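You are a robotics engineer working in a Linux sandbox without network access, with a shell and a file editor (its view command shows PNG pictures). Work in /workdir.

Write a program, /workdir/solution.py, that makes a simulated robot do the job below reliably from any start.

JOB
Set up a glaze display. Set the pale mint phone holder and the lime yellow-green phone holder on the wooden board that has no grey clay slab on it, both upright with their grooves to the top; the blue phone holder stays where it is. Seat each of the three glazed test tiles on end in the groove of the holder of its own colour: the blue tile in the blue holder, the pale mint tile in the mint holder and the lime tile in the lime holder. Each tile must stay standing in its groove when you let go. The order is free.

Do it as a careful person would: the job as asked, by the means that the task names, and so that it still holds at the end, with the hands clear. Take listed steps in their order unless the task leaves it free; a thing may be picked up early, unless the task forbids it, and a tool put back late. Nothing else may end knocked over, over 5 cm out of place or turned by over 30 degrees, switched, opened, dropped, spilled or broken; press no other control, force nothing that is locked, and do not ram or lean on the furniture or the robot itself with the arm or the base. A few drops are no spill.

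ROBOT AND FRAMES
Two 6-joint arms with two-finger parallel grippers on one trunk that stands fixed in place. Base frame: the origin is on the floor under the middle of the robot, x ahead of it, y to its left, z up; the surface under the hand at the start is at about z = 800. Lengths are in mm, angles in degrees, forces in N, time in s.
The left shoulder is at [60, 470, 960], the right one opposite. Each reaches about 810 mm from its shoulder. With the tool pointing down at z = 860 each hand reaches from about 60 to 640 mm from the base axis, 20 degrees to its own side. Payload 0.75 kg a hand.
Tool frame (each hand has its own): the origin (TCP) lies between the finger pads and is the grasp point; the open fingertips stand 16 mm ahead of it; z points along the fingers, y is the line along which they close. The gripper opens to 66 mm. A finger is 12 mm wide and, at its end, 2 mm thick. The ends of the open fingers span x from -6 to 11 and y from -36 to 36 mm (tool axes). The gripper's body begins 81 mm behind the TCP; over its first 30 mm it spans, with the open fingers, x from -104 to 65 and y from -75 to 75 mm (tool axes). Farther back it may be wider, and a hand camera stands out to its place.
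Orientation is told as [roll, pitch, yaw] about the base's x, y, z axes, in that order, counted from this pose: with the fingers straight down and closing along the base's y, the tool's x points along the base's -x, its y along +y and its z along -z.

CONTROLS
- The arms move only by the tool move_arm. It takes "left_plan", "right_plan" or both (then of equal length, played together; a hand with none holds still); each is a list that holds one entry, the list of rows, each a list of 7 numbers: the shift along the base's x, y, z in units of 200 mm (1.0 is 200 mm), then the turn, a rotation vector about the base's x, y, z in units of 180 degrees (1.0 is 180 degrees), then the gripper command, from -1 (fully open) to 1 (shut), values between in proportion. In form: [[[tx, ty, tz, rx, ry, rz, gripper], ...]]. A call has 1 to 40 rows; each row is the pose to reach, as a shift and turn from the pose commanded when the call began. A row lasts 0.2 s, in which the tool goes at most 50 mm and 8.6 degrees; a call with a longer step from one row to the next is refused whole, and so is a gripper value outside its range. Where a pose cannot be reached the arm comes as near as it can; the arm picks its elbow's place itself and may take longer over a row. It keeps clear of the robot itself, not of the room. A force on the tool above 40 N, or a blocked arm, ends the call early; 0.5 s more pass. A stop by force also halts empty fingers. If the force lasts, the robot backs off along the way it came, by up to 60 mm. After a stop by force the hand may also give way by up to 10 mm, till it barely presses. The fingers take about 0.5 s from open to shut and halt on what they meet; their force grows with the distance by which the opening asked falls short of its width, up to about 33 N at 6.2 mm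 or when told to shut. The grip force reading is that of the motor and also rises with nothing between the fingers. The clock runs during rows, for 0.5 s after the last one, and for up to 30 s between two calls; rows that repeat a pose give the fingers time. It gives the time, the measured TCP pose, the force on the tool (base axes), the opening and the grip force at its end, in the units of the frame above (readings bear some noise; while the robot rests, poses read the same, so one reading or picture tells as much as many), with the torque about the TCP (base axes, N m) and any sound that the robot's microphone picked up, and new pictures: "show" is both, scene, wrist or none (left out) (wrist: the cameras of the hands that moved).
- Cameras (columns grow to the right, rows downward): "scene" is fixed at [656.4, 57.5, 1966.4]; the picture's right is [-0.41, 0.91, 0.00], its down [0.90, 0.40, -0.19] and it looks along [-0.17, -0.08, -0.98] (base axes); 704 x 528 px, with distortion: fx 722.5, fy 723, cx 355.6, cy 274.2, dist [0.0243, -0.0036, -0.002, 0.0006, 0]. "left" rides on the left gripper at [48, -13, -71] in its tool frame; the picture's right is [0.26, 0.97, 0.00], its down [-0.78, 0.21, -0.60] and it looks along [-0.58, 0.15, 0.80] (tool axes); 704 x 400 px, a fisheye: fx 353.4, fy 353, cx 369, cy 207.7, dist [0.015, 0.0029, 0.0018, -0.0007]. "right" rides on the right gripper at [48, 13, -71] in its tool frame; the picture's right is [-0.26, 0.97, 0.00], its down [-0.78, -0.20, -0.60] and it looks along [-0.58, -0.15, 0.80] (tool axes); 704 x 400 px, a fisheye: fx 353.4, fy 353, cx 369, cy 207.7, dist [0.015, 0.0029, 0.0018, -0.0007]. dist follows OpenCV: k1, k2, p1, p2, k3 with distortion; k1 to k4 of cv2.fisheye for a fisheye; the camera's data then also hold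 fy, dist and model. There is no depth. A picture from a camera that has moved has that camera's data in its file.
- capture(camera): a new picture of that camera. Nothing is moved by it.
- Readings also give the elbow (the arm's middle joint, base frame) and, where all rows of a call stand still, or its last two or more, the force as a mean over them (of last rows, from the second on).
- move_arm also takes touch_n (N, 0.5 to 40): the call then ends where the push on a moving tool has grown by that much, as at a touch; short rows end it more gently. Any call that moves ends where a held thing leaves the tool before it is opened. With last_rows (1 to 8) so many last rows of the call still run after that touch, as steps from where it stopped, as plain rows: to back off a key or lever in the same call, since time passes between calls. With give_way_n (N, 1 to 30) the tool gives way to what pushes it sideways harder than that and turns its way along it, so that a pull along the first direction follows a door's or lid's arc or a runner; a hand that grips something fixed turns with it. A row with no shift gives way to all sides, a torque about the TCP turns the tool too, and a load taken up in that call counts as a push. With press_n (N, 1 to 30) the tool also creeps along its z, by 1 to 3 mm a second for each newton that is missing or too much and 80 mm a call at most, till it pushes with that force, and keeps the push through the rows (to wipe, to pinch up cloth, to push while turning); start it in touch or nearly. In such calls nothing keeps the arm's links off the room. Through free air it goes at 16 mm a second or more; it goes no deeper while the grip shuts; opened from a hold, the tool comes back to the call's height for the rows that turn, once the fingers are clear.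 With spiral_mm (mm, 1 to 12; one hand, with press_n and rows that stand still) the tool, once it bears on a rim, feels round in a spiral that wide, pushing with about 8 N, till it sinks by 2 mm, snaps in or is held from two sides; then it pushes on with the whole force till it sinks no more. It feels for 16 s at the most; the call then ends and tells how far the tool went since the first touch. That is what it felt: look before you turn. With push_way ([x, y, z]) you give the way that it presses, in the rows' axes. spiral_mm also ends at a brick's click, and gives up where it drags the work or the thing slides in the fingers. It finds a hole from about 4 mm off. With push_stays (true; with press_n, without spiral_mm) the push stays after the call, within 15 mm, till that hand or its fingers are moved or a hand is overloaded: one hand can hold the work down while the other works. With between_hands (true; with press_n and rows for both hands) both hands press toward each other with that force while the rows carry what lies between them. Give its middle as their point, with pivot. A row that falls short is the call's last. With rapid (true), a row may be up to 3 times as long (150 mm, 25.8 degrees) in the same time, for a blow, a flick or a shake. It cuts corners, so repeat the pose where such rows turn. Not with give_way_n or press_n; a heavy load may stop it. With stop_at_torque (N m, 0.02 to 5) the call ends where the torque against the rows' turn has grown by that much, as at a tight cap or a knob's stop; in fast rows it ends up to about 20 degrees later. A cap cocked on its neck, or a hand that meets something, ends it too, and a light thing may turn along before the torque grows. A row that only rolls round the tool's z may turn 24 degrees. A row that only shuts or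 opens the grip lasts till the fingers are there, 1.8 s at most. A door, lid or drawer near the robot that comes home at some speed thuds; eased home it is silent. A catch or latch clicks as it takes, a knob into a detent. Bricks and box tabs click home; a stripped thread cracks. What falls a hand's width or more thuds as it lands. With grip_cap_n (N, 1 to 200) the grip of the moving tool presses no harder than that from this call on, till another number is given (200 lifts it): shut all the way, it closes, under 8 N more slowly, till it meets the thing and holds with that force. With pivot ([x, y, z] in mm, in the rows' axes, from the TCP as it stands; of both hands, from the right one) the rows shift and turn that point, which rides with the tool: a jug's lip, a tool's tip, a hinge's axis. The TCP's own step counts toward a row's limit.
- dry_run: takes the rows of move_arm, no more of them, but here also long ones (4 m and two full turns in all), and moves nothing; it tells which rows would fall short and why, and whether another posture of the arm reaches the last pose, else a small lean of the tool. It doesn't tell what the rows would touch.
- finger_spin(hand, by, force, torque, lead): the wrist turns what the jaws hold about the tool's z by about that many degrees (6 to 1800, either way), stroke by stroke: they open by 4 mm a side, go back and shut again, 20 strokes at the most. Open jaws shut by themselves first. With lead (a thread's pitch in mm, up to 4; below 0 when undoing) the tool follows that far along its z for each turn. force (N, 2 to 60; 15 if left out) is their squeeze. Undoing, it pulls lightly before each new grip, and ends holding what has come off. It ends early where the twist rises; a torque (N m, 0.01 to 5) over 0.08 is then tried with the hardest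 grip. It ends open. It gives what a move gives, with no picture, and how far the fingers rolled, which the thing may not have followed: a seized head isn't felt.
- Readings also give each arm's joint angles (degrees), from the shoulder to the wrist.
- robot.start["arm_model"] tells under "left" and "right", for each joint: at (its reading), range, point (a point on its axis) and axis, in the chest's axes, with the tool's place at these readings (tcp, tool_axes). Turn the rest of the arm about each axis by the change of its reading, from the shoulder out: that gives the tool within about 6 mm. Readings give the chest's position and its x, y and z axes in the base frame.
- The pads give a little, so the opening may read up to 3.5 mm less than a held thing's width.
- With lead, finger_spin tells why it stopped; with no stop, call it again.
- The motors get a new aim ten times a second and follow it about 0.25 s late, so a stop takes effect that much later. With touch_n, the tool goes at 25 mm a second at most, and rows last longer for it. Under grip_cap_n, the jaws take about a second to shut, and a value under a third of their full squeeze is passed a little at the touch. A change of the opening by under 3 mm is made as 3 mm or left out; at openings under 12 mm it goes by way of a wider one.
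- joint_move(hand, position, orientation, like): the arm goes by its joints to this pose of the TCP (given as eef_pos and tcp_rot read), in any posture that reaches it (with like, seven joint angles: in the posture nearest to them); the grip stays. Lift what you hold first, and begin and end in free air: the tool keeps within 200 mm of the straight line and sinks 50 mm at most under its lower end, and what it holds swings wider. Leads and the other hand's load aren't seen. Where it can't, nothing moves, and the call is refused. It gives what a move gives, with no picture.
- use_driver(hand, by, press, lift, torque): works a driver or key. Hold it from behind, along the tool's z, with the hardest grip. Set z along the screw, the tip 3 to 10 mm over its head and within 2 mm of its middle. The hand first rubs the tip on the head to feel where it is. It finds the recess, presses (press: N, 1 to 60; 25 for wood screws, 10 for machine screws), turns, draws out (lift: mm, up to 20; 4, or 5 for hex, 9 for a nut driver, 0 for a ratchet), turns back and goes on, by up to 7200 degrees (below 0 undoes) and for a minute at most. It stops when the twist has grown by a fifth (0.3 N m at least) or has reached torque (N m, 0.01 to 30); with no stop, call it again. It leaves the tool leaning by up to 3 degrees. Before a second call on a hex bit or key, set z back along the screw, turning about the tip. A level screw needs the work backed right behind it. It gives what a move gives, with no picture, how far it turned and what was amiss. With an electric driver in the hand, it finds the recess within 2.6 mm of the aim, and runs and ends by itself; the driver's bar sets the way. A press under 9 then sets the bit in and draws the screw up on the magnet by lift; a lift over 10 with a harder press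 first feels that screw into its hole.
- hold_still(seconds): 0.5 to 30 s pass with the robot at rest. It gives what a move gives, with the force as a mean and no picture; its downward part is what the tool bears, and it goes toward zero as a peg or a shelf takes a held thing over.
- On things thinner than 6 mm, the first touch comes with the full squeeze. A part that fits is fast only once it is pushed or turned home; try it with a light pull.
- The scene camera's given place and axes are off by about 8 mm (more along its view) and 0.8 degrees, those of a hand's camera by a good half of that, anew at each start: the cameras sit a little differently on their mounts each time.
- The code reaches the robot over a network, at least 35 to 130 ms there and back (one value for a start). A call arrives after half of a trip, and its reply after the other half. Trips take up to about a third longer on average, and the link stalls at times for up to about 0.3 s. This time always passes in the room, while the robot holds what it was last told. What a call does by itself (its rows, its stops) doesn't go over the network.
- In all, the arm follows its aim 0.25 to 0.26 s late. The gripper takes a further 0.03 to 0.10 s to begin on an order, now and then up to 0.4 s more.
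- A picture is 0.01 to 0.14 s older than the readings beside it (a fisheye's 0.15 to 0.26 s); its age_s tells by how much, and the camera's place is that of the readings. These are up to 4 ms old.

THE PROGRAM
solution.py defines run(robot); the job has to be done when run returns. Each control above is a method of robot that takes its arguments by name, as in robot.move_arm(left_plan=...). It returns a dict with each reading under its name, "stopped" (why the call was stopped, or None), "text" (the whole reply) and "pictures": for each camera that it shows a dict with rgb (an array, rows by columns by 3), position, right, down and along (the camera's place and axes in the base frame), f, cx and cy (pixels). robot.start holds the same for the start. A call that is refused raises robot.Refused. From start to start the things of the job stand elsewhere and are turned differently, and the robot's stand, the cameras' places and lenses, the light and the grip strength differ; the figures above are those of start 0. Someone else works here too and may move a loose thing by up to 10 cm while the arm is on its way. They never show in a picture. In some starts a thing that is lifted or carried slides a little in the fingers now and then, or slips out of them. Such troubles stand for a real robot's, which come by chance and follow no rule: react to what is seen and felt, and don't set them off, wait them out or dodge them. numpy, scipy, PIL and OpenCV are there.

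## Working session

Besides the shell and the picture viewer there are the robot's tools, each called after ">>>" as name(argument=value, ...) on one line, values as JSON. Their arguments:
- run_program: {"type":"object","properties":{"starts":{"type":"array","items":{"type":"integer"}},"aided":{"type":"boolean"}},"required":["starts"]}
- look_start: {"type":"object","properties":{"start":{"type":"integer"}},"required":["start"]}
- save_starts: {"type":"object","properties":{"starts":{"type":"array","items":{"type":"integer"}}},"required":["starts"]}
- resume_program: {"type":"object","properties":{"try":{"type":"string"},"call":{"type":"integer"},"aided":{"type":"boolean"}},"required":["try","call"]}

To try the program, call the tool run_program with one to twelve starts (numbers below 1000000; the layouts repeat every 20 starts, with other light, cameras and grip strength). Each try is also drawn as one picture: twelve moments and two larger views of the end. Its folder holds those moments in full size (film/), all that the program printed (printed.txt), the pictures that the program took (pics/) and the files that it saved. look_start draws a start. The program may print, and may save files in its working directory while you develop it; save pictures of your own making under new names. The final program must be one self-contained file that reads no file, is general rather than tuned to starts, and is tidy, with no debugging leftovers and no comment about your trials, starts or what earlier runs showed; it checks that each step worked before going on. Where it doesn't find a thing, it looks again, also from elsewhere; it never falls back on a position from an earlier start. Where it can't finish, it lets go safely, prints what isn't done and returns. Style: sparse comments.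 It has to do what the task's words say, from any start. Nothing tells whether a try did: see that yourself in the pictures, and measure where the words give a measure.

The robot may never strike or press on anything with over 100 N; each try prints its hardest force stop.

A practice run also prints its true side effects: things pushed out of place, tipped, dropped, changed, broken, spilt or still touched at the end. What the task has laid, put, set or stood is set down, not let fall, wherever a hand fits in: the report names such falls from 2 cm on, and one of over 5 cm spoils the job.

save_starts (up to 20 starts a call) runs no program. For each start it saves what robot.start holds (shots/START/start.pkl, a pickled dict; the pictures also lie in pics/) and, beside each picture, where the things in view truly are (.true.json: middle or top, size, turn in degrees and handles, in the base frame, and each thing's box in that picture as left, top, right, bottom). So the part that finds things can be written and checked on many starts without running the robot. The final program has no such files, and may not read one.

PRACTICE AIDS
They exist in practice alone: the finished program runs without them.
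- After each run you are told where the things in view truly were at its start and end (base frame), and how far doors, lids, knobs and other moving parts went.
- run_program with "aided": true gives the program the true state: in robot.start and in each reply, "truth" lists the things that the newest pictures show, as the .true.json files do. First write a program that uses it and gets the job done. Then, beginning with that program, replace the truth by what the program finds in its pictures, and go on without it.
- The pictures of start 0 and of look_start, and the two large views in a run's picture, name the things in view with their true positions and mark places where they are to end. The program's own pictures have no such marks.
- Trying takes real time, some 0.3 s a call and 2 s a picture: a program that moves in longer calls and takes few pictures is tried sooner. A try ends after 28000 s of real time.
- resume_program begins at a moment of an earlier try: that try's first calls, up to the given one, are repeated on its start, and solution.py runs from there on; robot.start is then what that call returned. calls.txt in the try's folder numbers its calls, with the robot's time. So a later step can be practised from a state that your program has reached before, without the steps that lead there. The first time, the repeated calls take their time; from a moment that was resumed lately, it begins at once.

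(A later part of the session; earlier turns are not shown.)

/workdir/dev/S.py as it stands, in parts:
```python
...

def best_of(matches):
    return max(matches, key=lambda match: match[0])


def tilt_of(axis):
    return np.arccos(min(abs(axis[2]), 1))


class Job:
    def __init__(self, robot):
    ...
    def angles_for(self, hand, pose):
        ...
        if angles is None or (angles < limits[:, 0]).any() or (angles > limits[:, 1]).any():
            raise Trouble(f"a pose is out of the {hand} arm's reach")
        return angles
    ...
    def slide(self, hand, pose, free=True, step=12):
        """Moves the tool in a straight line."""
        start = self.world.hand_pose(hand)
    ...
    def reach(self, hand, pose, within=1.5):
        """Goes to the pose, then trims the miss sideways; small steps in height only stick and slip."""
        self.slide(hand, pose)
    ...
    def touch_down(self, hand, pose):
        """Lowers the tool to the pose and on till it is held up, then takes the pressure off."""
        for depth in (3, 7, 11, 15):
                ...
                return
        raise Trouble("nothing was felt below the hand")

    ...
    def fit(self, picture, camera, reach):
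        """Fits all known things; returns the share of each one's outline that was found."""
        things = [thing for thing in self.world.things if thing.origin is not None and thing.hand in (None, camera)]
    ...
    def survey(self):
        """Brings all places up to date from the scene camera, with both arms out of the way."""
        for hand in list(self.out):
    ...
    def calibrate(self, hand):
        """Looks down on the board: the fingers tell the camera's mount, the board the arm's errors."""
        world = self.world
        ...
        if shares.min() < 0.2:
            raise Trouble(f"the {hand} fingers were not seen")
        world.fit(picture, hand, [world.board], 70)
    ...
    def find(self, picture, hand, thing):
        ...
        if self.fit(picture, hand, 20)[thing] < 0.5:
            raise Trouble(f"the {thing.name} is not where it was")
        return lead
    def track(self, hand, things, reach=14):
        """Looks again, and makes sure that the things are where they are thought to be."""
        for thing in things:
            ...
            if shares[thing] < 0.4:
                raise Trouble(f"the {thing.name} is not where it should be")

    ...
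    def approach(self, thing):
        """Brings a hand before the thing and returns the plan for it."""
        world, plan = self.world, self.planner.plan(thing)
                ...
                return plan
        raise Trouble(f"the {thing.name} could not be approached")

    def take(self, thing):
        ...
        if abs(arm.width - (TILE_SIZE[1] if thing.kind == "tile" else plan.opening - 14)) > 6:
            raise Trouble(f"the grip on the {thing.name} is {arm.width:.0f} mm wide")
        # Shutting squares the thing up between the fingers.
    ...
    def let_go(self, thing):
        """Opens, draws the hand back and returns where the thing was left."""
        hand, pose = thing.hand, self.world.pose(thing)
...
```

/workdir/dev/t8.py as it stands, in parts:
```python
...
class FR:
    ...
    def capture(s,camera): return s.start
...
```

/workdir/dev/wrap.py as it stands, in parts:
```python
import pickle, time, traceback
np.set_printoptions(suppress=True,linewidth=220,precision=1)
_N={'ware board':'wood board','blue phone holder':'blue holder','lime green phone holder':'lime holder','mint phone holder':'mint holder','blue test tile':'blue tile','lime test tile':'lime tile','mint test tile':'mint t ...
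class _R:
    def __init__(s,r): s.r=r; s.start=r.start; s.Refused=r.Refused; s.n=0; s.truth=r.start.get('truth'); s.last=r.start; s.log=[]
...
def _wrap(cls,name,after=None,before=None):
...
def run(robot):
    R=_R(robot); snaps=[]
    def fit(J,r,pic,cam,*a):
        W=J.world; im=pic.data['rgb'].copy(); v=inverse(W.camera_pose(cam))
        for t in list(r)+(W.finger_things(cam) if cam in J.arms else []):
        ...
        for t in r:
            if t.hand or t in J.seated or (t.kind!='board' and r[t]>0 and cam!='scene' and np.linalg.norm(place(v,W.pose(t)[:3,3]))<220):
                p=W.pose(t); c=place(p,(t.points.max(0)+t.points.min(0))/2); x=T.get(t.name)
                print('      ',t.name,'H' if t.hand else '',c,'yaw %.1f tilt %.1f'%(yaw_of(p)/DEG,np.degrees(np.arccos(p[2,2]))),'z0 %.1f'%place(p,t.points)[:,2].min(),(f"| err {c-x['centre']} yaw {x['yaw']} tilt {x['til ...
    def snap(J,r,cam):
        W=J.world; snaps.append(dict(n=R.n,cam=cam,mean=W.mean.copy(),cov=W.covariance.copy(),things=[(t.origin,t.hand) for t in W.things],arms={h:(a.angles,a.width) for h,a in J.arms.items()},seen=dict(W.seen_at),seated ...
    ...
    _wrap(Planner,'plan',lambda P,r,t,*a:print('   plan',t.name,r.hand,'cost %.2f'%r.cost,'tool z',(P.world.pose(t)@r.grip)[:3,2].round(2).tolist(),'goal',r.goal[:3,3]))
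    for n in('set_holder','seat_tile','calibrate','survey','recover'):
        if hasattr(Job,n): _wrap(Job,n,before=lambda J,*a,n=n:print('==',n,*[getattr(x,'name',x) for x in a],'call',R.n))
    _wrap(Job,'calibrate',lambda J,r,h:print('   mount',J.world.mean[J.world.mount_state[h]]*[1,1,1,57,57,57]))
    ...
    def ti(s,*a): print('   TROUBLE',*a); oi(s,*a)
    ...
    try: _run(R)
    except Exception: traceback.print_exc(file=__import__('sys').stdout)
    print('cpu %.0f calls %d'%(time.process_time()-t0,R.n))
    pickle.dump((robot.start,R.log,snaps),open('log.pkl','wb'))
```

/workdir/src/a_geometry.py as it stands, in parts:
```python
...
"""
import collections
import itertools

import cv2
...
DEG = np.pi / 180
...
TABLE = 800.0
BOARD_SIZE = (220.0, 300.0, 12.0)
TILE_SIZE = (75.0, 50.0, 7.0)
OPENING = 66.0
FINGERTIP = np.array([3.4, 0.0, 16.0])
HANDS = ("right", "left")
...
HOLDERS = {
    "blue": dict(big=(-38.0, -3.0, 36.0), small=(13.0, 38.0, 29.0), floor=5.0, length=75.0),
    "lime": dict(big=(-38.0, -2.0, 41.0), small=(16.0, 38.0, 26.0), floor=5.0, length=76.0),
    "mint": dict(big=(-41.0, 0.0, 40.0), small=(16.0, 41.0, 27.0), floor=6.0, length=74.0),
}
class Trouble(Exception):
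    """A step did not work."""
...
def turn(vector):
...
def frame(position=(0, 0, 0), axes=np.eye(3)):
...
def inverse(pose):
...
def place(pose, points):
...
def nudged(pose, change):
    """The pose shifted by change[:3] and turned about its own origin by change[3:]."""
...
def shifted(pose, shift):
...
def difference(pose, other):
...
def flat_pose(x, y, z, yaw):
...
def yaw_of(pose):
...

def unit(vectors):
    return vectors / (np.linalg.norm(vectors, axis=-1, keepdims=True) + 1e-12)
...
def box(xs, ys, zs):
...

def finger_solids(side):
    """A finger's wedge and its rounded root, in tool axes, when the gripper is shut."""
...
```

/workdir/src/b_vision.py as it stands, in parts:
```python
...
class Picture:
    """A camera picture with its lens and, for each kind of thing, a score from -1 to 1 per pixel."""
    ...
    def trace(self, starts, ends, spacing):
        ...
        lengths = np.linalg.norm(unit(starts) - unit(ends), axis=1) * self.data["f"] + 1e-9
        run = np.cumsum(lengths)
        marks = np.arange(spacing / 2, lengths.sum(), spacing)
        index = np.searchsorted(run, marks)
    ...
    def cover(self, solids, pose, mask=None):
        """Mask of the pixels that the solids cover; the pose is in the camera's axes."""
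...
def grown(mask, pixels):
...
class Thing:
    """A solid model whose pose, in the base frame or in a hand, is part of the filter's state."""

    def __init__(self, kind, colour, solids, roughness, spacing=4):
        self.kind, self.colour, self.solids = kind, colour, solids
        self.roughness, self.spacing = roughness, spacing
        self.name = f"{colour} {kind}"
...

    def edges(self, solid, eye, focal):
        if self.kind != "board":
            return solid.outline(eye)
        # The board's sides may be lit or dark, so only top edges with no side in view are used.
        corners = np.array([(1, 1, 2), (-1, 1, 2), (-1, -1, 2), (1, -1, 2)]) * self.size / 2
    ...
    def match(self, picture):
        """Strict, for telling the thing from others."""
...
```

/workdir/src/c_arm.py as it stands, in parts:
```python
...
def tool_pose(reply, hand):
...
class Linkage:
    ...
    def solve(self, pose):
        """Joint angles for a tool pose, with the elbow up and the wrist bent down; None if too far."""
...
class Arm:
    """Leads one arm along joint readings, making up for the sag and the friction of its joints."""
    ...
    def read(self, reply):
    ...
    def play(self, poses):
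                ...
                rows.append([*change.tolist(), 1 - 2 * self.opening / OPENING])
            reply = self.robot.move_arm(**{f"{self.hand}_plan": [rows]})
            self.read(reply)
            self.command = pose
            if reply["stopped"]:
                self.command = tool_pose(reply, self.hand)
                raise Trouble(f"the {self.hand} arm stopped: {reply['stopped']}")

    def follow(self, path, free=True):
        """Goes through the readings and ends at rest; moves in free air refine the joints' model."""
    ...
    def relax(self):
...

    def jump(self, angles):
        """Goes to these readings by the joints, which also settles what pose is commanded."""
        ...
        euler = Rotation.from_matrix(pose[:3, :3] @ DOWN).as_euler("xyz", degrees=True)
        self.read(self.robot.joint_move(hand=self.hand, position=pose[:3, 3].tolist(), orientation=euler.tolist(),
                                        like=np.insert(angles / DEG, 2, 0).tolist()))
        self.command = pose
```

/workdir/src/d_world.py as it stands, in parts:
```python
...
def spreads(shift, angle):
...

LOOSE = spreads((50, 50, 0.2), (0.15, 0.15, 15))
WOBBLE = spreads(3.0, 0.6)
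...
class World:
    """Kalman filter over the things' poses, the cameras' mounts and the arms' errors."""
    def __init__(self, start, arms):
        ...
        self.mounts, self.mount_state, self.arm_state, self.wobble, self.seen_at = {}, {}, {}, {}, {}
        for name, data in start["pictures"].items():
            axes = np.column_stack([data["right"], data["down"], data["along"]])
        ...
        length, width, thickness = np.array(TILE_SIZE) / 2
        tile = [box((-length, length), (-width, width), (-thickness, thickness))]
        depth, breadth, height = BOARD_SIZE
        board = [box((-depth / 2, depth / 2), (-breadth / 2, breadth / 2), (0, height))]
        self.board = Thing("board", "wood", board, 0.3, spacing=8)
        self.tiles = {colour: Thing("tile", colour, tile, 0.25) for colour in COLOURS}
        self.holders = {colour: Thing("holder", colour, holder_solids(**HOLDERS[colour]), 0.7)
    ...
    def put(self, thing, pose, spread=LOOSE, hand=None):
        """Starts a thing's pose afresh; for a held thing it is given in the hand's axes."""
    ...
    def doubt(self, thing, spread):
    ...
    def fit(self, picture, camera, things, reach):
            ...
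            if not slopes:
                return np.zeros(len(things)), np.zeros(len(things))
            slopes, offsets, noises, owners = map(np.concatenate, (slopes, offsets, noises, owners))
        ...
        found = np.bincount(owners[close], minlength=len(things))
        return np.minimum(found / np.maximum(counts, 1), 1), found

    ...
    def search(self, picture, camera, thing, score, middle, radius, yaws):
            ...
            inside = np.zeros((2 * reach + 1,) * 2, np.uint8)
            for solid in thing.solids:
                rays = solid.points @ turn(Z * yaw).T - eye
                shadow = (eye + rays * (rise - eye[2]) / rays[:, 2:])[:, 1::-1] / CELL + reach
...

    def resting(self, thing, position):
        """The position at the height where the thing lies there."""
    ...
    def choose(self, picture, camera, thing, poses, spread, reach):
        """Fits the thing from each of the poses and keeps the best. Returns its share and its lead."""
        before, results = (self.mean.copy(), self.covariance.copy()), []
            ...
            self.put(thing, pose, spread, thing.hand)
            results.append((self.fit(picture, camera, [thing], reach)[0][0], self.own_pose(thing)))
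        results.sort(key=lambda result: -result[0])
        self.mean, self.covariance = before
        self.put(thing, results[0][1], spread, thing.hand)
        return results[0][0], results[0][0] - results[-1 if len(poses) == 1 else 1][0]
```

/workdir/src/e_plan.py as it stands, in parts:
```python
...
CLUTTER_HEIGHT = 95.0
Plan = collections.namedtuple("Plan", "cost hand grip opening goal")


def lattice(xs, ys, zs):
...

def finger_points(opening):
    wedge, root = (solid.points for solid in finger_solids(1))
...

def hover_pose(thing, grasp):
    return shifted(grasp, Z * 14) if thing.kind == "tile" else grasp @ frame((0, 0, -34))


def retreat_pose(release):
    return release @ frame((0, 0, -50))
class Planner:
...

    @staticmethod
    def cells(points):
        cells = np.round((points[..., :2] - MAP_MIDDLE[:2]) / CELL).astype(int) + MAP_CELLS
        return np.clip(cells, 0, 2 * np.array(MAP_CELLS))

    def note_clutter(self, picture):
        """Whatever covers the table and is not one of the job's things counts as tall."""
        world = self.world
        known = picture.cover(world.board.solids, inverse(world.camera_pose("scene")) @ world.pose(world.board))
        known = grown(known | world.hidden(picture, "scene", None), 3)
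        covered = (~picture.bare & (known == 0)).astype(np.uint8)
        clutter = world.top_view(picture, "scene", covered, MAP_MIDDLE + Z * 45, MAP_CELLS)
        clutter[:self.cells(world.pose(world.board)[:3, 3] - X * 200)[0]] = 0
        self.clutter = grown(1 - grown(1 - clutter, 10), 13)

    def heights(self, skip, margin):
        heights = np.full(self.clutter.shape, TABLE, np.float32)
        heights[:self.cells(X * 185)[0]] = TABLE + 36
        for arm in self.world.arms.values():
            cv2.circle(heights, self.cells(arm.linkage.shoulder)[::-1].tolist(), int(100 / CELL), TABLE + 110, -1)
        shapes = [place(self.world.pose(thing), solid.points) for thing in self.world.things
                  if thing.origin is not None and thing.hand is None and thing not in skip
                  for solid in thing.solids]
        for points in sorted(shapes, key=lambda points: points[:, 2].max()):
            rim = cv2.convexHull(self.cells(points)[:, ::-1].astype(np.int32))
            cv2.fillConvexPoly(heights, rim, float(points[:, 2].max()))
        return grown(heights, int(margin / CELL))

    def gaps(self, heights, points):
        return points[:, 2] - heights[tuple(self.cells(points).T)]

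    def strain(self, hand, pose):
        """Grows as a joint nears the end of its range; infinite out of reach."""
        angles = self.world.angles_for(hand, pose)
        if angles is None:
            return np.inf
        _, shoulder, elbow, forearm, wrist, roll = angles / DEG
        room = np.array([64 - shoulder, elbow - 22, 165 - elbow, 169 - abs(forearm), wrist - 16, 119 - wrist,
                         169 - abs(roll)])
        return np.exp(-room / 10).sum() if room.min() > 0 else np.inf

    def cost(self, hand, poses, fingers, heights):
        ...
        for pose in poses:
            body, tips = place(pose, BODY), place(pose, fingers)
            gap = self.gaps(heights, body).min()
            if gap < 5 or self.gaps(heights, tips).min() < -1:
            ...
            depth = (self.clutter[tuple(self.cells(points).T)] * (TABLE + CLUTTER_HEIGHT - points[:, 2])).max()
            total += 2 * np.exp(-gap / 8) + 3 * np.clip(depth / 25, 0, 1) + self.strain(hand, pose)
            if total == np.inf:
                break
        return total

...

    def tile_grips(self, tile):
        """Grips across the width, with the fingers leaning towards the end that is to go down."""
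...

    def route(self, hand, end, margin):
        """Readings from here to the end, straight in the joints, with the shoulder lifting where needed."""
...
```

```bash
cd /workdir && cp -r src src_v1 && python - <<'E'
def sub(f,a,b,n=1):
    s=open(f).read(); assert s.count(a)>=1,(f,a); open(f,'w').write(s.replace(a,b))
f='src/a_geometry.py'
sub(f,'''    "blue": dict(big=(-38.0, -3.0, 36.0), small=(13.0, 38.0, 29.0), floor=5.0, length=75.0),
    "lime": dict(big=(-38.0, -2.0, 41.0), small=(16.0, 38.0, 26.0), floor=5.0, length=76.0),
    "mint": dict(big=(-41.0, 0.0, 40.0), small=(16.0, 41.0, 27.0), floor=6.0, length=74.0),''',
'''    "blue": dict(big=(-38.0, -3.5, 35.5), small=(13.5, 38.0, 28.5), floor=5.0, length=74.5),
    "lime": dict(big=(-38.0, -2.0, 41.0), small=(16.0, 38.0, 27.0), floor=5.0, length=75.0),
    "mint": dict(big=(-41.0, 0.0, 40.0), small=(17.5, 41.0, 27.5), floor=6.0, length=72.5),''')
sub(f,'TILE_SIZE = (75.0, 50.0, 7.0)\n','TILE_SIZE = (75.0, 50.0, 7.0)\nGLAZE = 5.0\n')
sub(f,'''def unit(vectors):''','''def tilt_of(axis):
    return np.arccos(min(abs(axis[2]), 1))


def unit(vectors):''')
sub(f,'''def finger_solids(side):''','''def seat_pose(colour, lean, end=1):
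    """A tile on end in its holder's axes, leaning on the big roll with its back, or on the small one.

    Its x axis points down if end is 1.
    """
    shape, side = HOLDERS[colour], np.sign(lean)
    start, stop, height = shape["big" if lean > 0 else "small"]
    normal, up = turn(-Y * lean)[:, [0, 2]].T
    touch = normal @ (start + stop, 0, height) / 2 + side * np.linalg.norm(normal * (stop - start, 0, height)) / 2
    foot = np.array([(touch - shape["floor"] * normal[2]) / normal[0], 0, shape["floor"]])
    middle = foot + up * TILE_SIZE[0] / 2 + side * normal * TILE_SIZE[2] / 2
    return frame(middle, np.column_stack([-end * up, end * Y, normal]))


def finger_solids(side):''')
f='src/b_vision.py'
sub(f,'''        for solid in thing.solids:
            starts, ends = (place(pose, p) for p in thing.edges(solid, eye, self.data["f"]))''','''        for solid in thing.coloured:
            starts, ends = (place(pose, p) for p in thing.edges(solid, eye, self.data["f"]))''')
sub(f,'''    def __init__(self, kind, colour, solids, roughness, spacing=4):
        self.kind, self.colour, self.solids = kind, colour, solids
''','''    def __init__(self, kind, colour, solids, roughness, spacing=4, coloured=None):
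        self.kind, self.colour, self.solids, self.coloured = kind, colour, solids, coloured or solids
''')
sub(f,'''    def edges(self, solid, eye, focal):
        if self.kind != "board":''','''    def edges(self, solid, eye, focal):
        if self.kind == "tile" and eye[2] < 0:
            return np.zeros((2, 0, 3))
        if self.kind != "board":''')
sub(f,'''        run = np.cumsum(lengths)
''','''        run = np.cumsum(lengths)
''')
f='src/d_world.py'
sub(f,'''        tile = [box((-length, length), (-width, width), (-thickness, thickness))]
''','''        tile, glaze = ([box((-length, length), (-width, width), (bottom, thickness))]
                       for bottom in (-thickness, thickness - GLAZE))
''')
sub(f,'Thing("tile", colour, tile, 0.25)','Thing("tile", colour, tile, 0.25, coloured=glaze)')
sub(f,'''        """Fits the thing from each of the poses and keeps the best. Returns its share and its lead."""''','''        """Fits the thing from each of the poses and keeps the best."""''')
sub(f,'''            results.append((self.fit(picture, camera, [thing], reach)[0][0], self.own_pose(thing)))
        results.sort(key=lambda result: -result[0])
        self.mean, self.covariance = before
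        self.put(thing, results[0][1], spread, thing.hand)
        return results[0][0], results[0][0] - results[-1 if len(poses) == 1 else 1][0]''','''            results.append((self.fit(picture, camera, [thing], reach)[0], self.own_pose(thing)))
        self.mean, self.covariance = before
        self.put(thing, best_of(results)[1], spread, thing.hand)

    def slips(self, picture, thing):
        """The poses in the fingers that cover most of the held thing's colour."""
        hand, own = thing.hand, self.own_pose(thing)
        score = (thing.score(picture) * (self.hidden(picture, hand, thing) == 0)).astype(np.float32)
        view, results = inverse(self.camera_pose(hand)) @ self.hand_pose(hand), []
        for x, z, angle in itertools.product(range(-12, 13, 4), range(-8, 21, 4), range(-32, 33, 8)):
            pose = frame(FINGERTIP, turn(Y * angle * DEG)) @ shifted(own, (x, 0, z) - FINGERTIP)
            mask = picture.cover(thing.coloured, view @ pose)
            results.append((cv2.mean(score, mask)[0] * cv2.countNonZero(mask), pose))
        return [pose for _, pose in sorted(results, key=lambda result: -result[0])[:4]]''')
sub(f,'''                return np.zeros(len(things)), np.zeros(len(things))''','''                return np.zeros(len(things))''')
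sub(f,'''        return np.minimum(found / np.maximum(counts, 1), 1), found''','''        return np.minimum(found / np.maximum(counts, 24), 1)''')
sub(f,'''LOOSE = spreads(''','''def best_of(matches):
    return max(matches, key=lambda match: match[0])


LOOSE = spreads(''')
sub(f,'''    def resting(self, thing, position):''','''    def in_groove(self, thing):
        """Whether it is a tile that is neither held nor lying flat."""
        return (thing.kind == "tile" and thing.origin is not None and thing.hand is None
                and tilt_of(thing.origin[:3, 2]) > 20 * DEG)

    def resting(self, thing, position):''')
f='src/c_arm.py'
sub(f,'''            reply = self.robot.move_arm(**{f"{self.hand}_plan": [rows]})
            self.read(reply)
            self.command = pose
            if reply["stopped"]:
                self.command = tool_pose(reply, self.hand)
                raise Trouble(f"the {self.hand} arm stopped: {reply['stopped']}")
''','''            self.order(self.robot.move_arm, pose, **{f"{self.hand}_plan": [rows]})

    def order(self, control, pose, **arguments):
        try:
            reply = control(**arguments)
        except self.robot.Refused as refusal:
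            raise Trouble(f"the {self.hand} arm refused: {refusal}") from None
        self.read(reply)
        self.command = tool_pose(reply, self.hand) if reply["stopped"] else pose
        if reply["stopped"]:
            raise Trouble(f"the {self.hand} arm stopped: {reply['stopped']}")
''')
sub(f,'''        self.read(self.robot.joint_move(hand=self.hand, position=pose[:3, 3].tolist(), orientation=euler.tolist(),
                                        like=np.insert(angles / DEG, 2, 0).tolist()))
        self.command = pose''','''        self.order(self.robot.joint_move, pose, hand=self.hand, position=pose[:3, 3].tolist(),
                   orientation=euler.tolist(), like=np.insert(angles / DEG, 2, 0).tolist())''')
sub(f,'''    def jump(self, angles):''','''    def ease_open(self, opening):
        """Lets the squeeze fade first, so that what is held settles without a kick."""
        for step in self.width + np.array([-3.4, -0.3, 3]):
            self.grip(float(np.clip(step, 0, opening)))
        self.grip(opening)

    def jump(self, angles):''')

f='src/e_plan.py'
s=open(f).read()
a=s.index('    def tile_grips(self, tile):'); b=s.index('    def route(self, hand, end, margin):')
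s=s[:a]+'''    @staticmethod
    def tile_grips(tilts=TILE_TILTS):
        """Grips across the width, with the fingers leaning towards the end that is to go down."""
        for end, tilt in itertools.product((0, np.pi), tilts):
            point = np.array([-13 * np.clip(tilt / 26, -1, 1), 0, 5 * np.sin(abs(tilt) * DEG) - TILE_SIZE[2] / 2])
            grip = frame(axes=turn(Z * end)) @ pinch(point, leaning(tilt * DEG, 0))
            yield ((tilt - tilts[0]) / 18) ** 2, grip, OPENING

    def holder_goals(self, holder):
        """Free places on the board, best at its near corners with the small roll in front."""
        board = self.world.pose(self.world.board)
        others = [self.world.pose(other) for other in (*self.world.holders.values(), *self.world.tiles.values())
                  if other is not holder and other.origin is not None and not self.world.in_groove(other)]
        goals = []
        for x, y, yaw in itertools.product((-56, 0, 56), (-97, -50, 0, 50, 97), (0, -35, 35)):
            pose = board @ flat_pose(x, y, BOARD_SIZE[2], np.pi + yaw * DEG)
            rim = place(pose, lattice(np.linspace(-41, 41, 5), np.linspace(-38, 38, 5), [0]))
            if self.world.on_board(rim, 8) and all(
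                    np.abs(place(inverse(other), rim)[:, :2]).max(1).min() > 49 for other in others):
                away = np.linalg.norm(pose[:2, 3] - self.world.pose(holder)[:2, 3])
                goals.append(((x + 56) / 30 + (97 - abs(y)) / 20 + abs(yaw) / 20 + away / 100, pose))
        return sorted(goals, key=lambda goal: goal[0])[:12]

    def seat(self, tile, grip):
        """The tile's pose in its groove, with the end down that the fingers lean to."""
        return self.world.pose(self.world.holders[tile.colour]) @ seat_pose(tile.colour, LEAN, np.sign(grip[0, 2]))

    def spare_places(self, tile):
        """Places for a tile on the bare table, the nearest first."""
        heights = self.heights([tile], 60) + grown(self.clutter, 24)
        spots = lattice(np.arange(260, 501, 40), np.arange(-400, 401, 40), [TABLE + TILE_SIZE[2] / 2])
        spots = spots[heights[tuple(self.cells(spots).T)] == TABLE]
        return sorted(spots, key=lambda spot: np.linalg.norm(spot - self.world.pose(tile)[:3, 3]))

    def picks(self, pose, grips, heights):
        picks = []
        for hand, (extra, grip, opening) in itertools.product(HANDS, grips):
            if np.linalg.norm(pose[:3, 3] - self.world.arms[hand].linkage.shoulder) < 780:
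                cost = self.cost(hand, [pose @ grip, look_pose(pose @ grip)], finger_points(opening), heights)
                picks.append(Plan(cost + extra, hand, grip, opening, None))
        return sorted(picks, key=lambda pick: pick.cost)[:60]

    def best_pair(self, picks, goals_for, heights):
        best = NO_PLAN
        for pick in picks:
            for extra, goal in goals_for(pick.grip):
                if pick.cost + extra < best.cost:
                    release = goal @ pick.grip
                    poses = [release, shifted(release, Z * 45), retreat_pose(release)]
                    cost = pick.cost + extra + self.cost(pick.hand, poses, finger_points(pick.opening), heights)
                    best = min(best, pick._replace(cost=cost, goal=goal), key=lambda plan: plan.cost)
        return best

    def seating(self, tile, pose, heights):
        picks = self.picks(pose, self.tile_grips(), heights)
        return self.best_pair(picks, lambda grip: [(0, self.seat(tile, grip))], heights)

    def detour(self, tile, heights):
        """A way to lay the tile where a good grip for seating it can be had."""
        goals = []
        for spot, yaw in itertools.product(self.spare_places(tile)[:60:4], np.arange(6) * 30 * DEG):
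            pose, away = flat_pose(*spot, yaw), np.linalg.norm(spot - self.world.pose(tile)[:3, 3])
            cost = self.seating(tile, pose, heights).cost + away / 150 + DETOUR_COST
            goals += [(cost, pose), (cost, pose @ flat_pose(0, 0, 0, np.pi))]
        goals.sort(key=lambda goal: goal[0])
        picks = self.picks(self.world.pose(tile), self.tile_grips((12, 0, 26, -14, 42, -28)), heights)
        return self.best_pair(picks, lambda grip: goals[:40], heights)

    def plan(self, thing):
        """The best way to take a thing and to put it where it belongs, or on its way there."""
        pose, heights = self.world.pose(thing), self.heights([thing], 5)
        if thing.kind == "holder":
            goals = self.holder_goals(thing)
            plan = self.best_pair(self.picks(pose, self.holder_grips(thing), heights), lambda grip: goals, heights)
        else:
            plan = self.seating(thing, pose, heights)
            if plan.cost > DETOUR_COST + 2 and not self.world.in_groove(thing):
                plan = min(plan, self.detour(thing, heights), key=lambda plan: plan.cost)
        if plan.hand is None:
            raise Trouble(f"no way to take the {thing.name} and set it in place")
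        return plan

    def view(self, point, distance, hands=HANDS):
        """A hand and a pose for it from which its camera looks down on the point."""
        heights, views = self.heights([], 20), []
        for hand, tilt, azimuth in itertools.product(hands, (0, 10, 20), (0, -25, 25, -50, 50, -75, 75)):
            axes = leaning(-(36 + tilt) * DEG, np.pi + azimuth * DEG)
            pose = frame(point - axes @ place(self.world.mounts[hand], Z * distance), axes)
            cost = self.cost(hand, [shifted(pose, -Z * 15)], finger_points(OPENING), heights)
            views.append((-cost - tilt / 50 - abs(azimuth) / 150, hand, pose))
        merit, hand, pose = best_of(views)
        if merit == -np.inf:
            raise Trouble("no hand can look there")
        return hand, pose

'''+s[b:]
s=s.replace('''Plan = collections.namedtuple("Plan", "cost hand grip opening goal")
''','''LEAN = 7 * DEG
TILE_TILTS = (42, 34, 26, 18, 50, 58)
DETOUR_COST = 3.0
Plan = collections.namedtuple("Plan", "cost hand grip opening goal")
NO_PLAN = Plan(np.inf, None, None, None, None)
''')
s=s.replace('''def hover_pose(thing, grasp):
    return shifted(grasp, Z * 14) if thing.kind == "tile" else grasp @ frame((0, 0, -34))


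''','')
s=s.replace('''        """Grows as a joint nears the end of its range; infinite out of reach."""''','''        """Grows as a joint nears its end or the arm its full stretch; infinite out of reach."""''')
s=s.replace('elbow - 22, 165','elbow - 40, 165')
s=s.replace('''            body, tips = place(pose, BODY), place(pose, fingers)
''','''            total += self.strain(hand, pose)
            if total == np.inf:
                break
            body, tips = place(pose, BODY), place(pose, fingers)
''').replace('''np.clip(depth / 25, 0, 1) + self.strain(hand, pose)
            if total == np.inf:
                break
''','''np.clip(depth / 25, 0, 1)
''')
s=s.replace('def finger_points(opening):','@functools.lru_cache\ndef finger_points(opening):')
open(f,'w').write(s)
sub('src/a_geometry.py','import collections\n','import collections\nimport functools\n')
E
cat > src/f_job.py <<'E'


# ---------------------------------------------------------------- the job

SETTLED = spreads((1.5, 1.5, 0.2), (0.15, 0.15, 1.5))
IN_HAND = spreads((2.5, 0.7, 2.5), (2, 3, 1.5))
IN_GROOVE = spreads((3, 3, 1.5), (4, 4, 3))
STANDING = 19 * DEG
TRIES = 7


class Job:
    def __init__(self, robot):
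        self.robot = robot
        self.arms = {hand: Arm(robot, hand) for hand in HANDS}
        self.world = World(robot.start, self.arms)
        self.planner = Planner(self.world)
        self.out = set()
        self.ready, self.calibrated = set(), set()
        self.examined = set()
        self.seated, self.checked = set(), set()
        self.taken_at = None

    # ---- moving

    def angles_for(self, hand, pose):
        angles = self.world.angles_for(hand, pose)
        limits = self.arms[hand].linkage.limits
        if angles is None or (angles < limits[:, 0]).any() or (angles > limits[:, 1]).any():
            raise Trouble(f"a pose is out of the {hand} arm's reach")
        return angles

    def travel(self, hand, pose, margin=25):
        for other in self.out - {hand}:
            self.park(other)
        self.out.add(hand)
        self.arms[hand].follow(self.planner.route(hand, self.angles_for(hand, pose), margin))

    def slide(self, hand, pose, free=True, step=12):
        """Moves the tool in a straight line."""
        start = self.world.hand_pose(hand)
        change = difference(pose, start)
        count = int(max(np.linalg.norm(change[:3]) / step, np.linalg.norm(change[3:]) / (4 * DEG))) + 1
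        path = [self.angles_for(hand, nudged(start, change * (k + 1) / count)) for k in range(count)]
        self.arms[hand].follow(path, free)

    def reach(self, hand, pose, within=1.5):
        """Goes to the pose, then trims the miss sideways; small steps in height only stick and slip."""
        self.slide(hand, pose)
        for _ in range(2):
            miss = difference(pose, self.world.hand_pose(hand))
            if np.linalg.norm(miss[:2]) < within and abs(miss[2]) < 4 and np.linalg.norm(miss[3:]) < DEG:
                return
            self.slide(hand, shifted(pose, -Z * miss[2] * (abs(miss[2]) < 4)))

    def touch_down(self, hand, pose, early=0):
        """Lowers the tool to the pose and on till it is held up, then takes the pressure off."""
        for depth in range(4 - early, 18, 4):
            self.slide(hand, shifted(pose, -Z * depth), free=False, step=4)
            if self.world.hand_pose(hand)[2, 3] > pose[2, 3] - depth + (3.5 if depth > 0 else 6):
                self.arms[hand].relax()
                return
        raise Trouble("nothing was felt below the hand")

    def rest_angles(self, hand):
        linkage = self.arms[hand].linkage
        azimuth = np.sign(linkage.shoulder[1]) * 35 * DEG
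        return linkage.solve(frame(linkage.shoulder + turn(Z * azimuth) @ (290, 0, 50), leaning(0, azimuth)))

    def park(self, hand):
        self.arms[hand].follow(self.planner.route(hand, self.rest_angles(hand), 30))
        self.out.discard(hand)

    # ---- looking

    def picture(self, camera):
        if camera in self.arms:
            self.world.advance(camera)
        return Picture(self.robot.capture(camera=camera)["pictures"][camera])

    def fit(self, picture, camera, reach):
        """Fits all known things; returns the share of each one's outline that was found."""
        things = [thing for thing in self.world.things if thing.origin is not None and thing.hand in (None, camera)]
        return dict(zip(things, self.world.fit(picture, camera, things, reach)))

    def spot(self, picture, camera, thing):
        """Finds a thing that lies anywhere within reach; None if the picture does not show it."""
        world = self.world
        scores = [thing.match(picture)]
        if thing.kind == "tile":
            board = picture.cover(world.board.solids, inverse(world.camera_pose(camera)) @ world.pose(world.board))
            scores.append(np.where(board > 0, 0, np.maximum(scores[0], picture.glare)))
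        for score in scores:
            merit, pose = best_of(world.search(picture, camera, thing, score, np.array([490, 0, TABLE]),
                                               (320, 520), np.arange(-90, 90, 15) * DEG))
            merit, pose = best_of(world.search(picture, camera, thing, score, world.resting(thing, pose[:3, 3]),
                                               30, yaw_of(pose) + np.arange(-12, 13, 3) * DEG))
            if merit > 0.65:
                return pose
        return None

    def survey(self):
        """Brings all places up to date from the scene camera, with both arms out of the way."""
        for hand in list(self.out):
            self.park(hand)
        world, picture = self.world, self.picture("scene")
        for thing in world.things:
            if thing is not world.board and world.board.origin is None:
                return
            pose = self.spot(picture, "scene", thing)
            if pose is not None and not self.stays(thing, pose):
                self.relocate(thing, pose)
        self.fit(picture, "scene", 6)
        self.planner.note_clutter(picture)

    def stays(self, thing, pose):
        if thing.origin is None or self.world.in_groove(thing):
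            return False
        known, period = self.world.pose(thing), np.pi / 2 if thing.kind == "holder" else np.pi
        twist = (yaw_of(pose) - yaw_of(known) + period / 2) % period - period / 2
        return np.linalg.norm(pose[:3, 3] - known[:3, 3]) < 10 and abs(twist) < 14 * DEG

    def relocate(self, thing, pose):
        """Notes that a thing lies elsewhere, or with no pose that it is lost."""
        self.world.put(thing, pose)
        self.examined.discard(thing)
        tile = self.world.tiles.get(thing.colour)
        self.seated.discard(tile)
        self.checked.discard(tile)

    def sweep(self, thing):
        """Looks over the table with the hands' cameras."""
        for x, y in itertools.product((480, 310), (0, -280, 280)):
            hand, pose = self.planner.view(np.array([x, y, TABLE]), 300)
            self.travel(hand, pose)
            pose = self.spot(self.picture(hand), hand, thing)
            if pose is not None:
                return self.relocate(thing, pose)
        raise Trouble(f"the {thing.name} is not in view")

    def calibrate(self, hand):
        """Looks down on the board: the fingers tell the camera's mount, the board the arm's errors."""
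        world = self.world
        self.travel(*self.planner.view(world.pose(world.board)[:3, 3] - X * 15, 205, [hand]))
        picture = self.picture(hand)
        if world.fit(picture, hand, world.finger_things(hand), 40).min() < 0.2:
            raise Trouble(f"the {hand} fingers were not seen")
        world.fit(picture, hand, [world.board], 70)
        self.calibrated.add(hand)
        if world.holders["blue"].origin is not None:
            self.find(picture, hand, world.holders["blue"])

    def find(self, picture, hand, thing):
        """Finds a thing near its supposed place in a hand's picture: how a holder faces, how a tile leans."""
        world, pose = self.world, self.world.pose(thing)
        if world.in_groove(thing):
            holder = world.pose(world.holders[thing.colour])
            along = np.clip(place(inverse(holder), pose[:3, 3])[1], -12, 12)
            poses = [holder @ shifted(seat_pose(thing.colour, lean * DEG), Y * along) for lean in (7, 0.1, 15, 23, 31)]
            world.choose(picture, hand, thing, poses, IN_GROOVE, 24)
        else:
            score, middle = thing.score(picture), world.resting(thing, pose[:3, 3])
            turns = yaw_of(pose) + np.arange(4 if thing.kind == "holder" else 1) * np.pi / 2
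            poses = [best_of(world.search(picture, hand, thing, score, middle, 40, yaw + np.arange(-21, 22, 3) * DEG))[1]
                     for yaw in turns]
            world.choose(picture, hand, thing, poses, LOOSE, 12)
        if self.fit(picture, hand, 20)[thing] < 0.5:
            self.relocate(thing, None)
            raise Trouble(f"the {thing.name} is not where it was")
        self.examined.add(thing)

    def examine(self, holder):
        hand, pose = self.planner.view(self.world.pose(holder)[:3, 3], 190)
        self.travel(hand, pose)
        self.find(self.picture(hand), hand, holder)

    def track(self, hand, things, reach=14):
        """Looks again, and makes sure that the things are where they are thought to be."""
        world, picture = self.world, self.picture(hand)
        for thing in things:
            if thing.hand and self.arms[hand].width < 12:
                raise Trouble(f"the {thing.name} has slipped out of the fingers")
            world.doubt(thing, IN_HAND if thing.hand else IN_GROOVE if world.in_groove(thing) else SETTLED)
        shares = self.fit(picture, hand, reach)
        for thing in things:
            if thing.hand and thing.kind == "tile" and shares[thing] < 0.75:
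                world.choose(picture, hand, thing, [world.own_pose(thing)] + world.slips(picture, thing), IN_HAND, 24)
                shares = self.fit(picture, hand, reach)
        for thing in things:
            if shares[thing] < 0.4:
                self.examined.discard(thing)
                raise Trouble(f"the {thing.name} is not where it should be")

    def judge(self, hand, tile):
        """Looks whether the tile stands in its groove."""
        world, picture = self.world, self.picture(hand)
        holder = world.holders[tile.colour]
        self.seated.discard(tile)
        world.doubt(holder, SETTLED)
        world.fit(picture, hand, [world.board, holder], 20)
        self.find(picture, hand, tile)
        pose = inverse(world.pose(holder)) @ world.pose(tile)
        if tilt_of(pose[:3, 0]) < STANDING and abs(pose[1, 3]) < 15:
            self.seated.add(tile)
            self.checked.add(tile)

    # ---- handling

    def approach(self, thing):
        """Brings a hand before the thing and returns the plan for it."""
        world, plan = self.world, self.planner.plan(thing)
        for _ in range(4):
            hand = plan.hand
            self.travel(hand, look_pose(world.pose(thing) @ plan.grip))
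            if world.in_groove(thing):
                self.judge(hand, thing)
            else:
                self.find(self.picture(hand), hand, thing)
            plan = self.planner.plan(thing)
            miss = difference(look_pose(world.pose(thing) @ plan.grip), world.hand_pose(hand))
            if thing in self.seated or (plan.hand == hand and np.linalg.norm(miss[:3]) < 45
                                        and np.linalg.norm(miss[3:]) < 22 * DEG):
                return plan
        raise Trouble(f"the {thing.name} could not be approached")

    def take(self, thing, plan):
        world, hand, arm = self.world, plan.hand, self.arms[plan.hand]
        leans = world.in_groove(thing)
        flat = thing.kind == "tile" and not leans
        self.checked.clear()
        arm.opening = plan.opening
        grasp = world.pose(thing) @ plan.grip
        self.slide(hand, shifted(grasp, Z * 14) if flat else grasp @ frame((0, 0, -34)))
        self.track(hand, [thing])
        if flat:
            self.touch_down(hand, world.pose(thing) @ plan.grip)
        else:
            self.reach(hand, world.pose(thing) @ plan.grip, 3)
        self.track(hand, [thing])
        held = inverse(world.hand_pose(hand)) @ world.pose(thing)
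        arm.grip(0)
        if abs(arm.width - (TILE_SIZE[1] if thing.kind == "tile" else plan.opening - 14)) > 6:
            raise Trouble(f"the grip on the {thing.name} is {arm.width:.0f} mm wide")
        # Shutting squares the thing up between the fingers.
        planned = inverse(plan.grip)
        world.put(thing, nudged(planned, difference(held, planned) * (1, 0, 1, 0, 1, 0)), IN_HAND, hand)
        self.taken_at = None if leans else world.hand_pose(hand)
        lengthwise = world.pose(thing)[:3, 0]
        way = lengthwise * np.sign(lengthwise[2]) if leans else Z
        self.slide(hand, shifted(world.hand_pose(hand), way * 24), step=5)
        self.track(hand, [thing])

    def let_go(self, thing):
        """Opens, draws the hand back and returns where the thing was left."""
        hand, pose = thing.hand, self.world.pose(thing)
        arm = self.arms[hand]
        self.world.put(thing, pose)
        arm.ease_open(OPENING if thing.kind == "tile" else min(arm.width + 13, OPENING))
        self.slide(hand, retreat_pose(self.world.hand_pose(hand)), step=8)
        arm.opening = OPENING
        return pose

    def lay(self, thing, goal):
        world, hand = self.world, thing.hand
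        self.travel(hand, shifted(goal, Z * 26) @ inverse(world.own_pose(thing)), 24)
        self.taken_at = goal @ inverse(world.own_pose(thing))
        self.track(hand, [thing])
        self.touch_down(hand, goal @ inverse(world.own_pose(thing)))
        pose = self.let_go(thing)
        world.put(thing, flat_pose(*world.resting(thing, pose[:3, 3]), yaw_of(pose)))
        self.track(hand, [thing])

    def stand(self, tile, goal):
        """Lowers the tile in the middle of the groove, then rests its back against the big roll."""
        world, hand, holder = self.world, tile.hand, self.world.holders[tile.colour]
        seat = inverse(world.pose(holder)) @ goal

        def release(height, gap=3.5):
            return world.pose(holder) @ shifted(seat, (gap, 0, height)) @ inverse(world.own_pose(tile))

        self.travel(hand, release(64), 24)
        self.track(hand, [tile, holder], 20)
        if self.planner.cost(hand, [release(0)], finger_points(OPENING), self.planner.heights([], 0)) == np.inf:
            raise Trouble(f"the {tile.name} has slid too far in the fingers")
        self.reach(hand, release(42))
        self.track(hand, [tile, holder])
        self.reach(hand, release(13))
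        self.track(hand, [holder])
        self.slide(hand, release(5, -1), step=3)
        self.touch_down(hand, release(0, -1))
        self.track(hand, [holder])
        self.let_go(tile)
        self.judge(hand, tile)

    def set_holder(self, holder):
        plan = self.approach(holder)
        self.take(holder, plan)
        self.lay(holder, plan.goal)

    def seat_tile(self, tile):
        plan = self.approach(tile)
        if tile in self.seated:
            return
        self.take(tile, plan)
        if tilt_of(plan.goal[:3, 2]) < 20 * DEG:
            self.lay(tile, plan.goal)
        else:
            self.stand(tile, plan.goal)

    def put_down(self, thing):
        """Sets a held thing back by feel; a tile out of a groove goes onto the bare table."""
        hand, pose = thing.hand, self.taken_at
        if pose is None:
            pick = Plan(0, hand, inverse(self.world.own_pose(thing)), OPENING, None)
            goals = [(k / 4, flat_pose(*spot, yaw)) for k, spot in enumerate(self.planner.spare_places(thing)[:12])
                     for yaw in np.arange(12) * 30 * DEG]
            goal = self.planner.best_pair([pick], lambda grip: goals, self.planner.heights([], 5)).goal
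            if goal is None:
                raise Trouble(f"no room to put the {thing.name} down")
            pose = goal @ pick.grip
        self.travel(hand, shifted(pose, Z * 34), 30)
        self.touch_down(hand, pose, early=24)
        self.let_go(thing)

    def free(self, hand):
        """Gets a hand empty and out of the way after a step that failed."""
        world, arm = self.world, self.arms[hand]
        held = next((thing for thing in world.things if thing.hand == hand), None)
        if held and arm.width > 12:
            self.put_down(held)
        elif held:
            self.slide(hand, shifted(world.hand_pose(hand), Z * 50))
        elif self.planner.gaps(self.planner.heights([], 20), place(world.hand_pose(hand), FINGERTIP[None]))[0] < 15:
            if arm.opening == 0:
                arm.grip(min(arm.width + 13, OPENING))
            self.slide(hand, retreat_pose(world.hand_pose(hand)))
        if held:
            self.relocate(held, None)
        arm.opening = OPENING
        self.park(hand)

    def recover(self):
        for _ in range(3):
            try:
                for hand in list(self.out):
                    self.free(hand)
                return
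            except Trouble as trouble:
                print(trouble)

    # ---- what is next

    def placed(self, holder):
        return holder.origin is not None and self.world.on_board(place(self.world.pose(holder), holder.points))

    def steps(self):
        """The steps that are left and can be taken now, in order."""
        world = self.world
        if world.board.origin is None:
            yield self.sweep, world.board
            return
        yield from ((self.calibrate, hand) for hand in HANDS if hand not in self.calibrated)
        for colour in ("mint", "lime", "blue"):
            holder = world.holders[colour]
            if holder.origin is None:
                yield self.sweep, holder
            elif not self.placed(holder) and colour != "blue":
                yield self.set_holder, holder
        for tile in sorted(world.tiles.values(), key=lambda tile: tile in self.seated):
            holder = world.holders[tile.colour]
            if tile in self.checked or holder.origin is None or not (self.placed(holder) or tile.colour == "blue"):
                continue
            if holder not in self.examined:
                yield self.examine, holder
            else:
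                yield (self.sweep if tile.origin is None else self.seat_tile), tile

    def work(self):
        for hand, arm in self.arms.items():
            arm.jump(self.rest_angles(hand))
        tries = collections.Counter()
        while True:
            self.survey()
            step = next((step for step in self.steps() if tries[step] < TRIES), None)
            if step is None:
                return
            tries[step] += 1
            try:
                step[0](step[1])
            except Trouble as trouble:
                print(trouble)
                self.recover()

    def report(self):
        undone = [f"the {holder.name} is not on the board" for holder in self.world.holders.values()
                  if not self.placed(holder)]
        undone += [f"the {tile.name} does not stand in its groove" for tile in self.world.tiles.values()
                   if tile not in self.seated]
        print("Not done: " + "; ".join(undone) if undone else "The display is set up.")


def run(robot):
    job = Job(robot)
    try:
        job.work()
    except Trouble as trouble:
        print(trouble)
        job.recover()
    job.report()
E
python - <<'E'
s=open('/workdir/dev/wrap.py').read()
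s=s.replace("import pickle, time, traceback\n","import pickle, time, traceback, builtins\n_LOG=[]\ndef _p(*a,show=False):\n    t=' '.join(str(x) for x in a); _LOG.append(t)\n    if show: builtins.print(t[:170])\ndef print(*a,**k): _p(*a,show=True)\n")
body=s.index('class _R')
s=s[:body]+s[body:].replace('print(','_p(')
s=s.replace("_p('   !!',s.n,o['stopped'])","_p('   !!',s.n,o['stopped'],show=True)")
s=s.replace("""    _wrap(World,'choose',lambda W,r,p,c,t,*a:_p('   choose',t.name,np.round(r,2)))\n""","""    global best_of
    ob=best_of
    def best_of(m):
        m=list(m)
        if __import__('sys')._getframe(1).f_code.co_name=='choose': _p('   choose',[round(float(x[0]),2) for x in m])
        return ob(m)
""")
s=s.replace("for n in('set_holder','seat_tile','calibrate','survey','recover'):","for n in('set_holder','seat_tile','calibrate','survey','recover','sweep','examine','lay','put_down'):")
s=s.replace("*[getattr(x,'name',x) for x in a],'call',R.n))","*[getattr(x,'name',x) for x in a[:1]],'call',R.n,show=n in('sweep','examine','put_down') or (n=='lay' and a[0].kind=='tile')))")
s=s.replace("def ti(s,*a): _p('   TROUBLE',*a); oi(s,*a)","def ti(s,*a): oi(s,f'[{R.n}] '+a[0])")
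s=s.replace("    except Exception: traceback.print_exc(file=__import__('sys').stdout)\n","    except Exception: builtins.print(traceback.format_exc()[-1500:])\n")
s=s.replace("traceback._p_exc(file=__import__('sys').stdout)","builtins.print(traceback.format_exc()[-1500:])")
s=s.replace("_p('cpu %.0f calls %d'%(time.process_time()-t0,R.n))","""_p('cpu %.0f calls %d'%(time.process_time()-t0,R.n),'final tilts',[(x['name'][:4],x['tilt']) for x in R.truth or [] if x['name'] in _N and 'tile' in x['name']],show=True)
    open('log.txt','w').write('\\n'.join(_LOG))""")
s=s.replace("    def snap(","""    def judge(J,r,h,t):
        x=[x for x in R.truth or [] if _N.get(x['name'])==t.name]
        _p(f'  [{R.n}] judge',t.name,'lean %.0f'%np.degrees(tilt_of(J.world.pose(t)[:3,0])),'true',[90-y['tilt'] for y in x],t in J.seated,show=True)
    _wrap(Job,'judge',judge)
    def snap(""")
s=s.replace("if t.hand or t in J.seated or","if t.hand or (W.in_groove(t) and r[t]>0) or")
s=s.replace("'yaw %.1f tilt %.1f'","'yaw %.1f tilt %.1f'")
s=s.replace("    def fit(J,r,pic,cam,*a):\n","    def fit(J,r,pic,cam,*a):\n")
open('/workdir/dev/wrap.py','w').write(s)
E
python dev/build.py dev/wrap.py && cat dev/t8.py && grep -n "print\|_p(" dev/wrap.py | cut -c1-140
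```

```text
from h import *
class FR:
    def __init__(s,st): s.start=st
    def capture(s,camera): return s.start
for s in range(20):
    st=pickle.load(open(f'shots/{s}/start.pkl','rb')); J=Job(FR(st)); W=J.world; T=truth(json.load(open(f'shots/{s}/pics/000_scene.true.json')))
    for t in W.things: W.put(t,T[t.name],spreads((1,1,.1),(.1,.1,1)))
    pic=Picture(st['pictures']['scene']); J.fit(pic,'scene',25); J.planner.note_clutter(pic); J.planner.clutter[:int(580/2.5)]=0
    out=[]; t0=time.time()
    for t in [W.holders['mint'],W.holders['lime'],*W.tiles.values()]:
        try:
            p=J.planner.plan(t); g=W.pose(t)@p.grip; out.append(f"{p.hand[0]} {p.cost:.1f} t{np.degrees(np.arccos(-g[2,2])):.0f}{'L' if g[2,0]<0 else 'H'}"+(f" {np.round(p.goal[:2,3]-W.pose(W.board)[:2,3])} {yaw_of(p.goal)/DEG:.0f}" if t.kind=='holder' else '')); W.put(t,p.goal)
        except Trouble as e: out.append('NONE')
    print(s,round(time.time()-t0,1),' | '.join(out))
3:def _p(*a,show=False):
5:    if show: builtins.print(t[:170])
6:def print(*a,**k): _p(*a,show=True)
7:np.set_printoptions(suppress=True,linewidth=220,precision=1)
16:            if o.get('stopped'): _p('   !!',s.n,o['stopped'],show=True)
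35:        _p(f'  [{R.n}] fit {cam}',' '.join(f'{t.colour[0]}{t.kind[0]}:{x:.2f}' for t,x in r.items() if x>0),'wob',W.mean[W.wobble[cam]]*[
40:                _p('      ',t.name,'H' if t.hand else '',c,'yaw %.1f tilt %.1f'%(yaw_of(p)/DEG,np.degrees(np.arccos(p[2,2]))),'z0 %.1f'%p
43:        _p(f'  [{R.n}] judge',t.name,'lean %.0f'%np.degrees(tilt_of(J.world.pose(t)[:3,0])),'true',[90-y['tilt'] for y in x],t in J.seate
49:        _p(f'  [{R.n}] {A.hand[0]} t={R.last["time"]} n={len(path)}','' if free else 'PRESS','miss',d[:3],d[3:]/DEG,'q',np.round(A.angles
51:    _wrap(Arm,'grip',lambda A,r,o:_p(f'  [{R.n}] grip',o,A.width,R.last[A.hand+'_grasp_force']))
56:        if __import__('sys')._getframe(1).f_code.co_name=='choose': _p('   choose',[round(float(x[0]),2) for x in m])
58:    _wrap(Planner,'plan',lambda P,r,t,*a:_p('   plan',t.name,r.hand,'cost %.2f'%r.cost,'tool z',(P.world.pose(t)@r.grip)[:3,2].round(2).t
60:        if hasattr(Job,n): _wrap(Job,n,before=lambda J,*a,n=n:_p('==',n,*[getattr(x,'name',x) for x in a[:1]],'call',R.n,show=n in('sweep
61:    _wrap(Job,'calibrate',lambda J,r,h:_p('   mount',J.world.mean[J.world.mount_state[h]]*[1,1,1,57,57,57]))
67:    except Exception: builtins.print(traceback.format_exc()[-1500:])
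68:    _p('cpu %.0f calls %d'%(time.process_time()-t0,R.n),'final tilts',[(x['name'][:4],x['tilt']) for x in R.truth or [] if x['name'] in _
```

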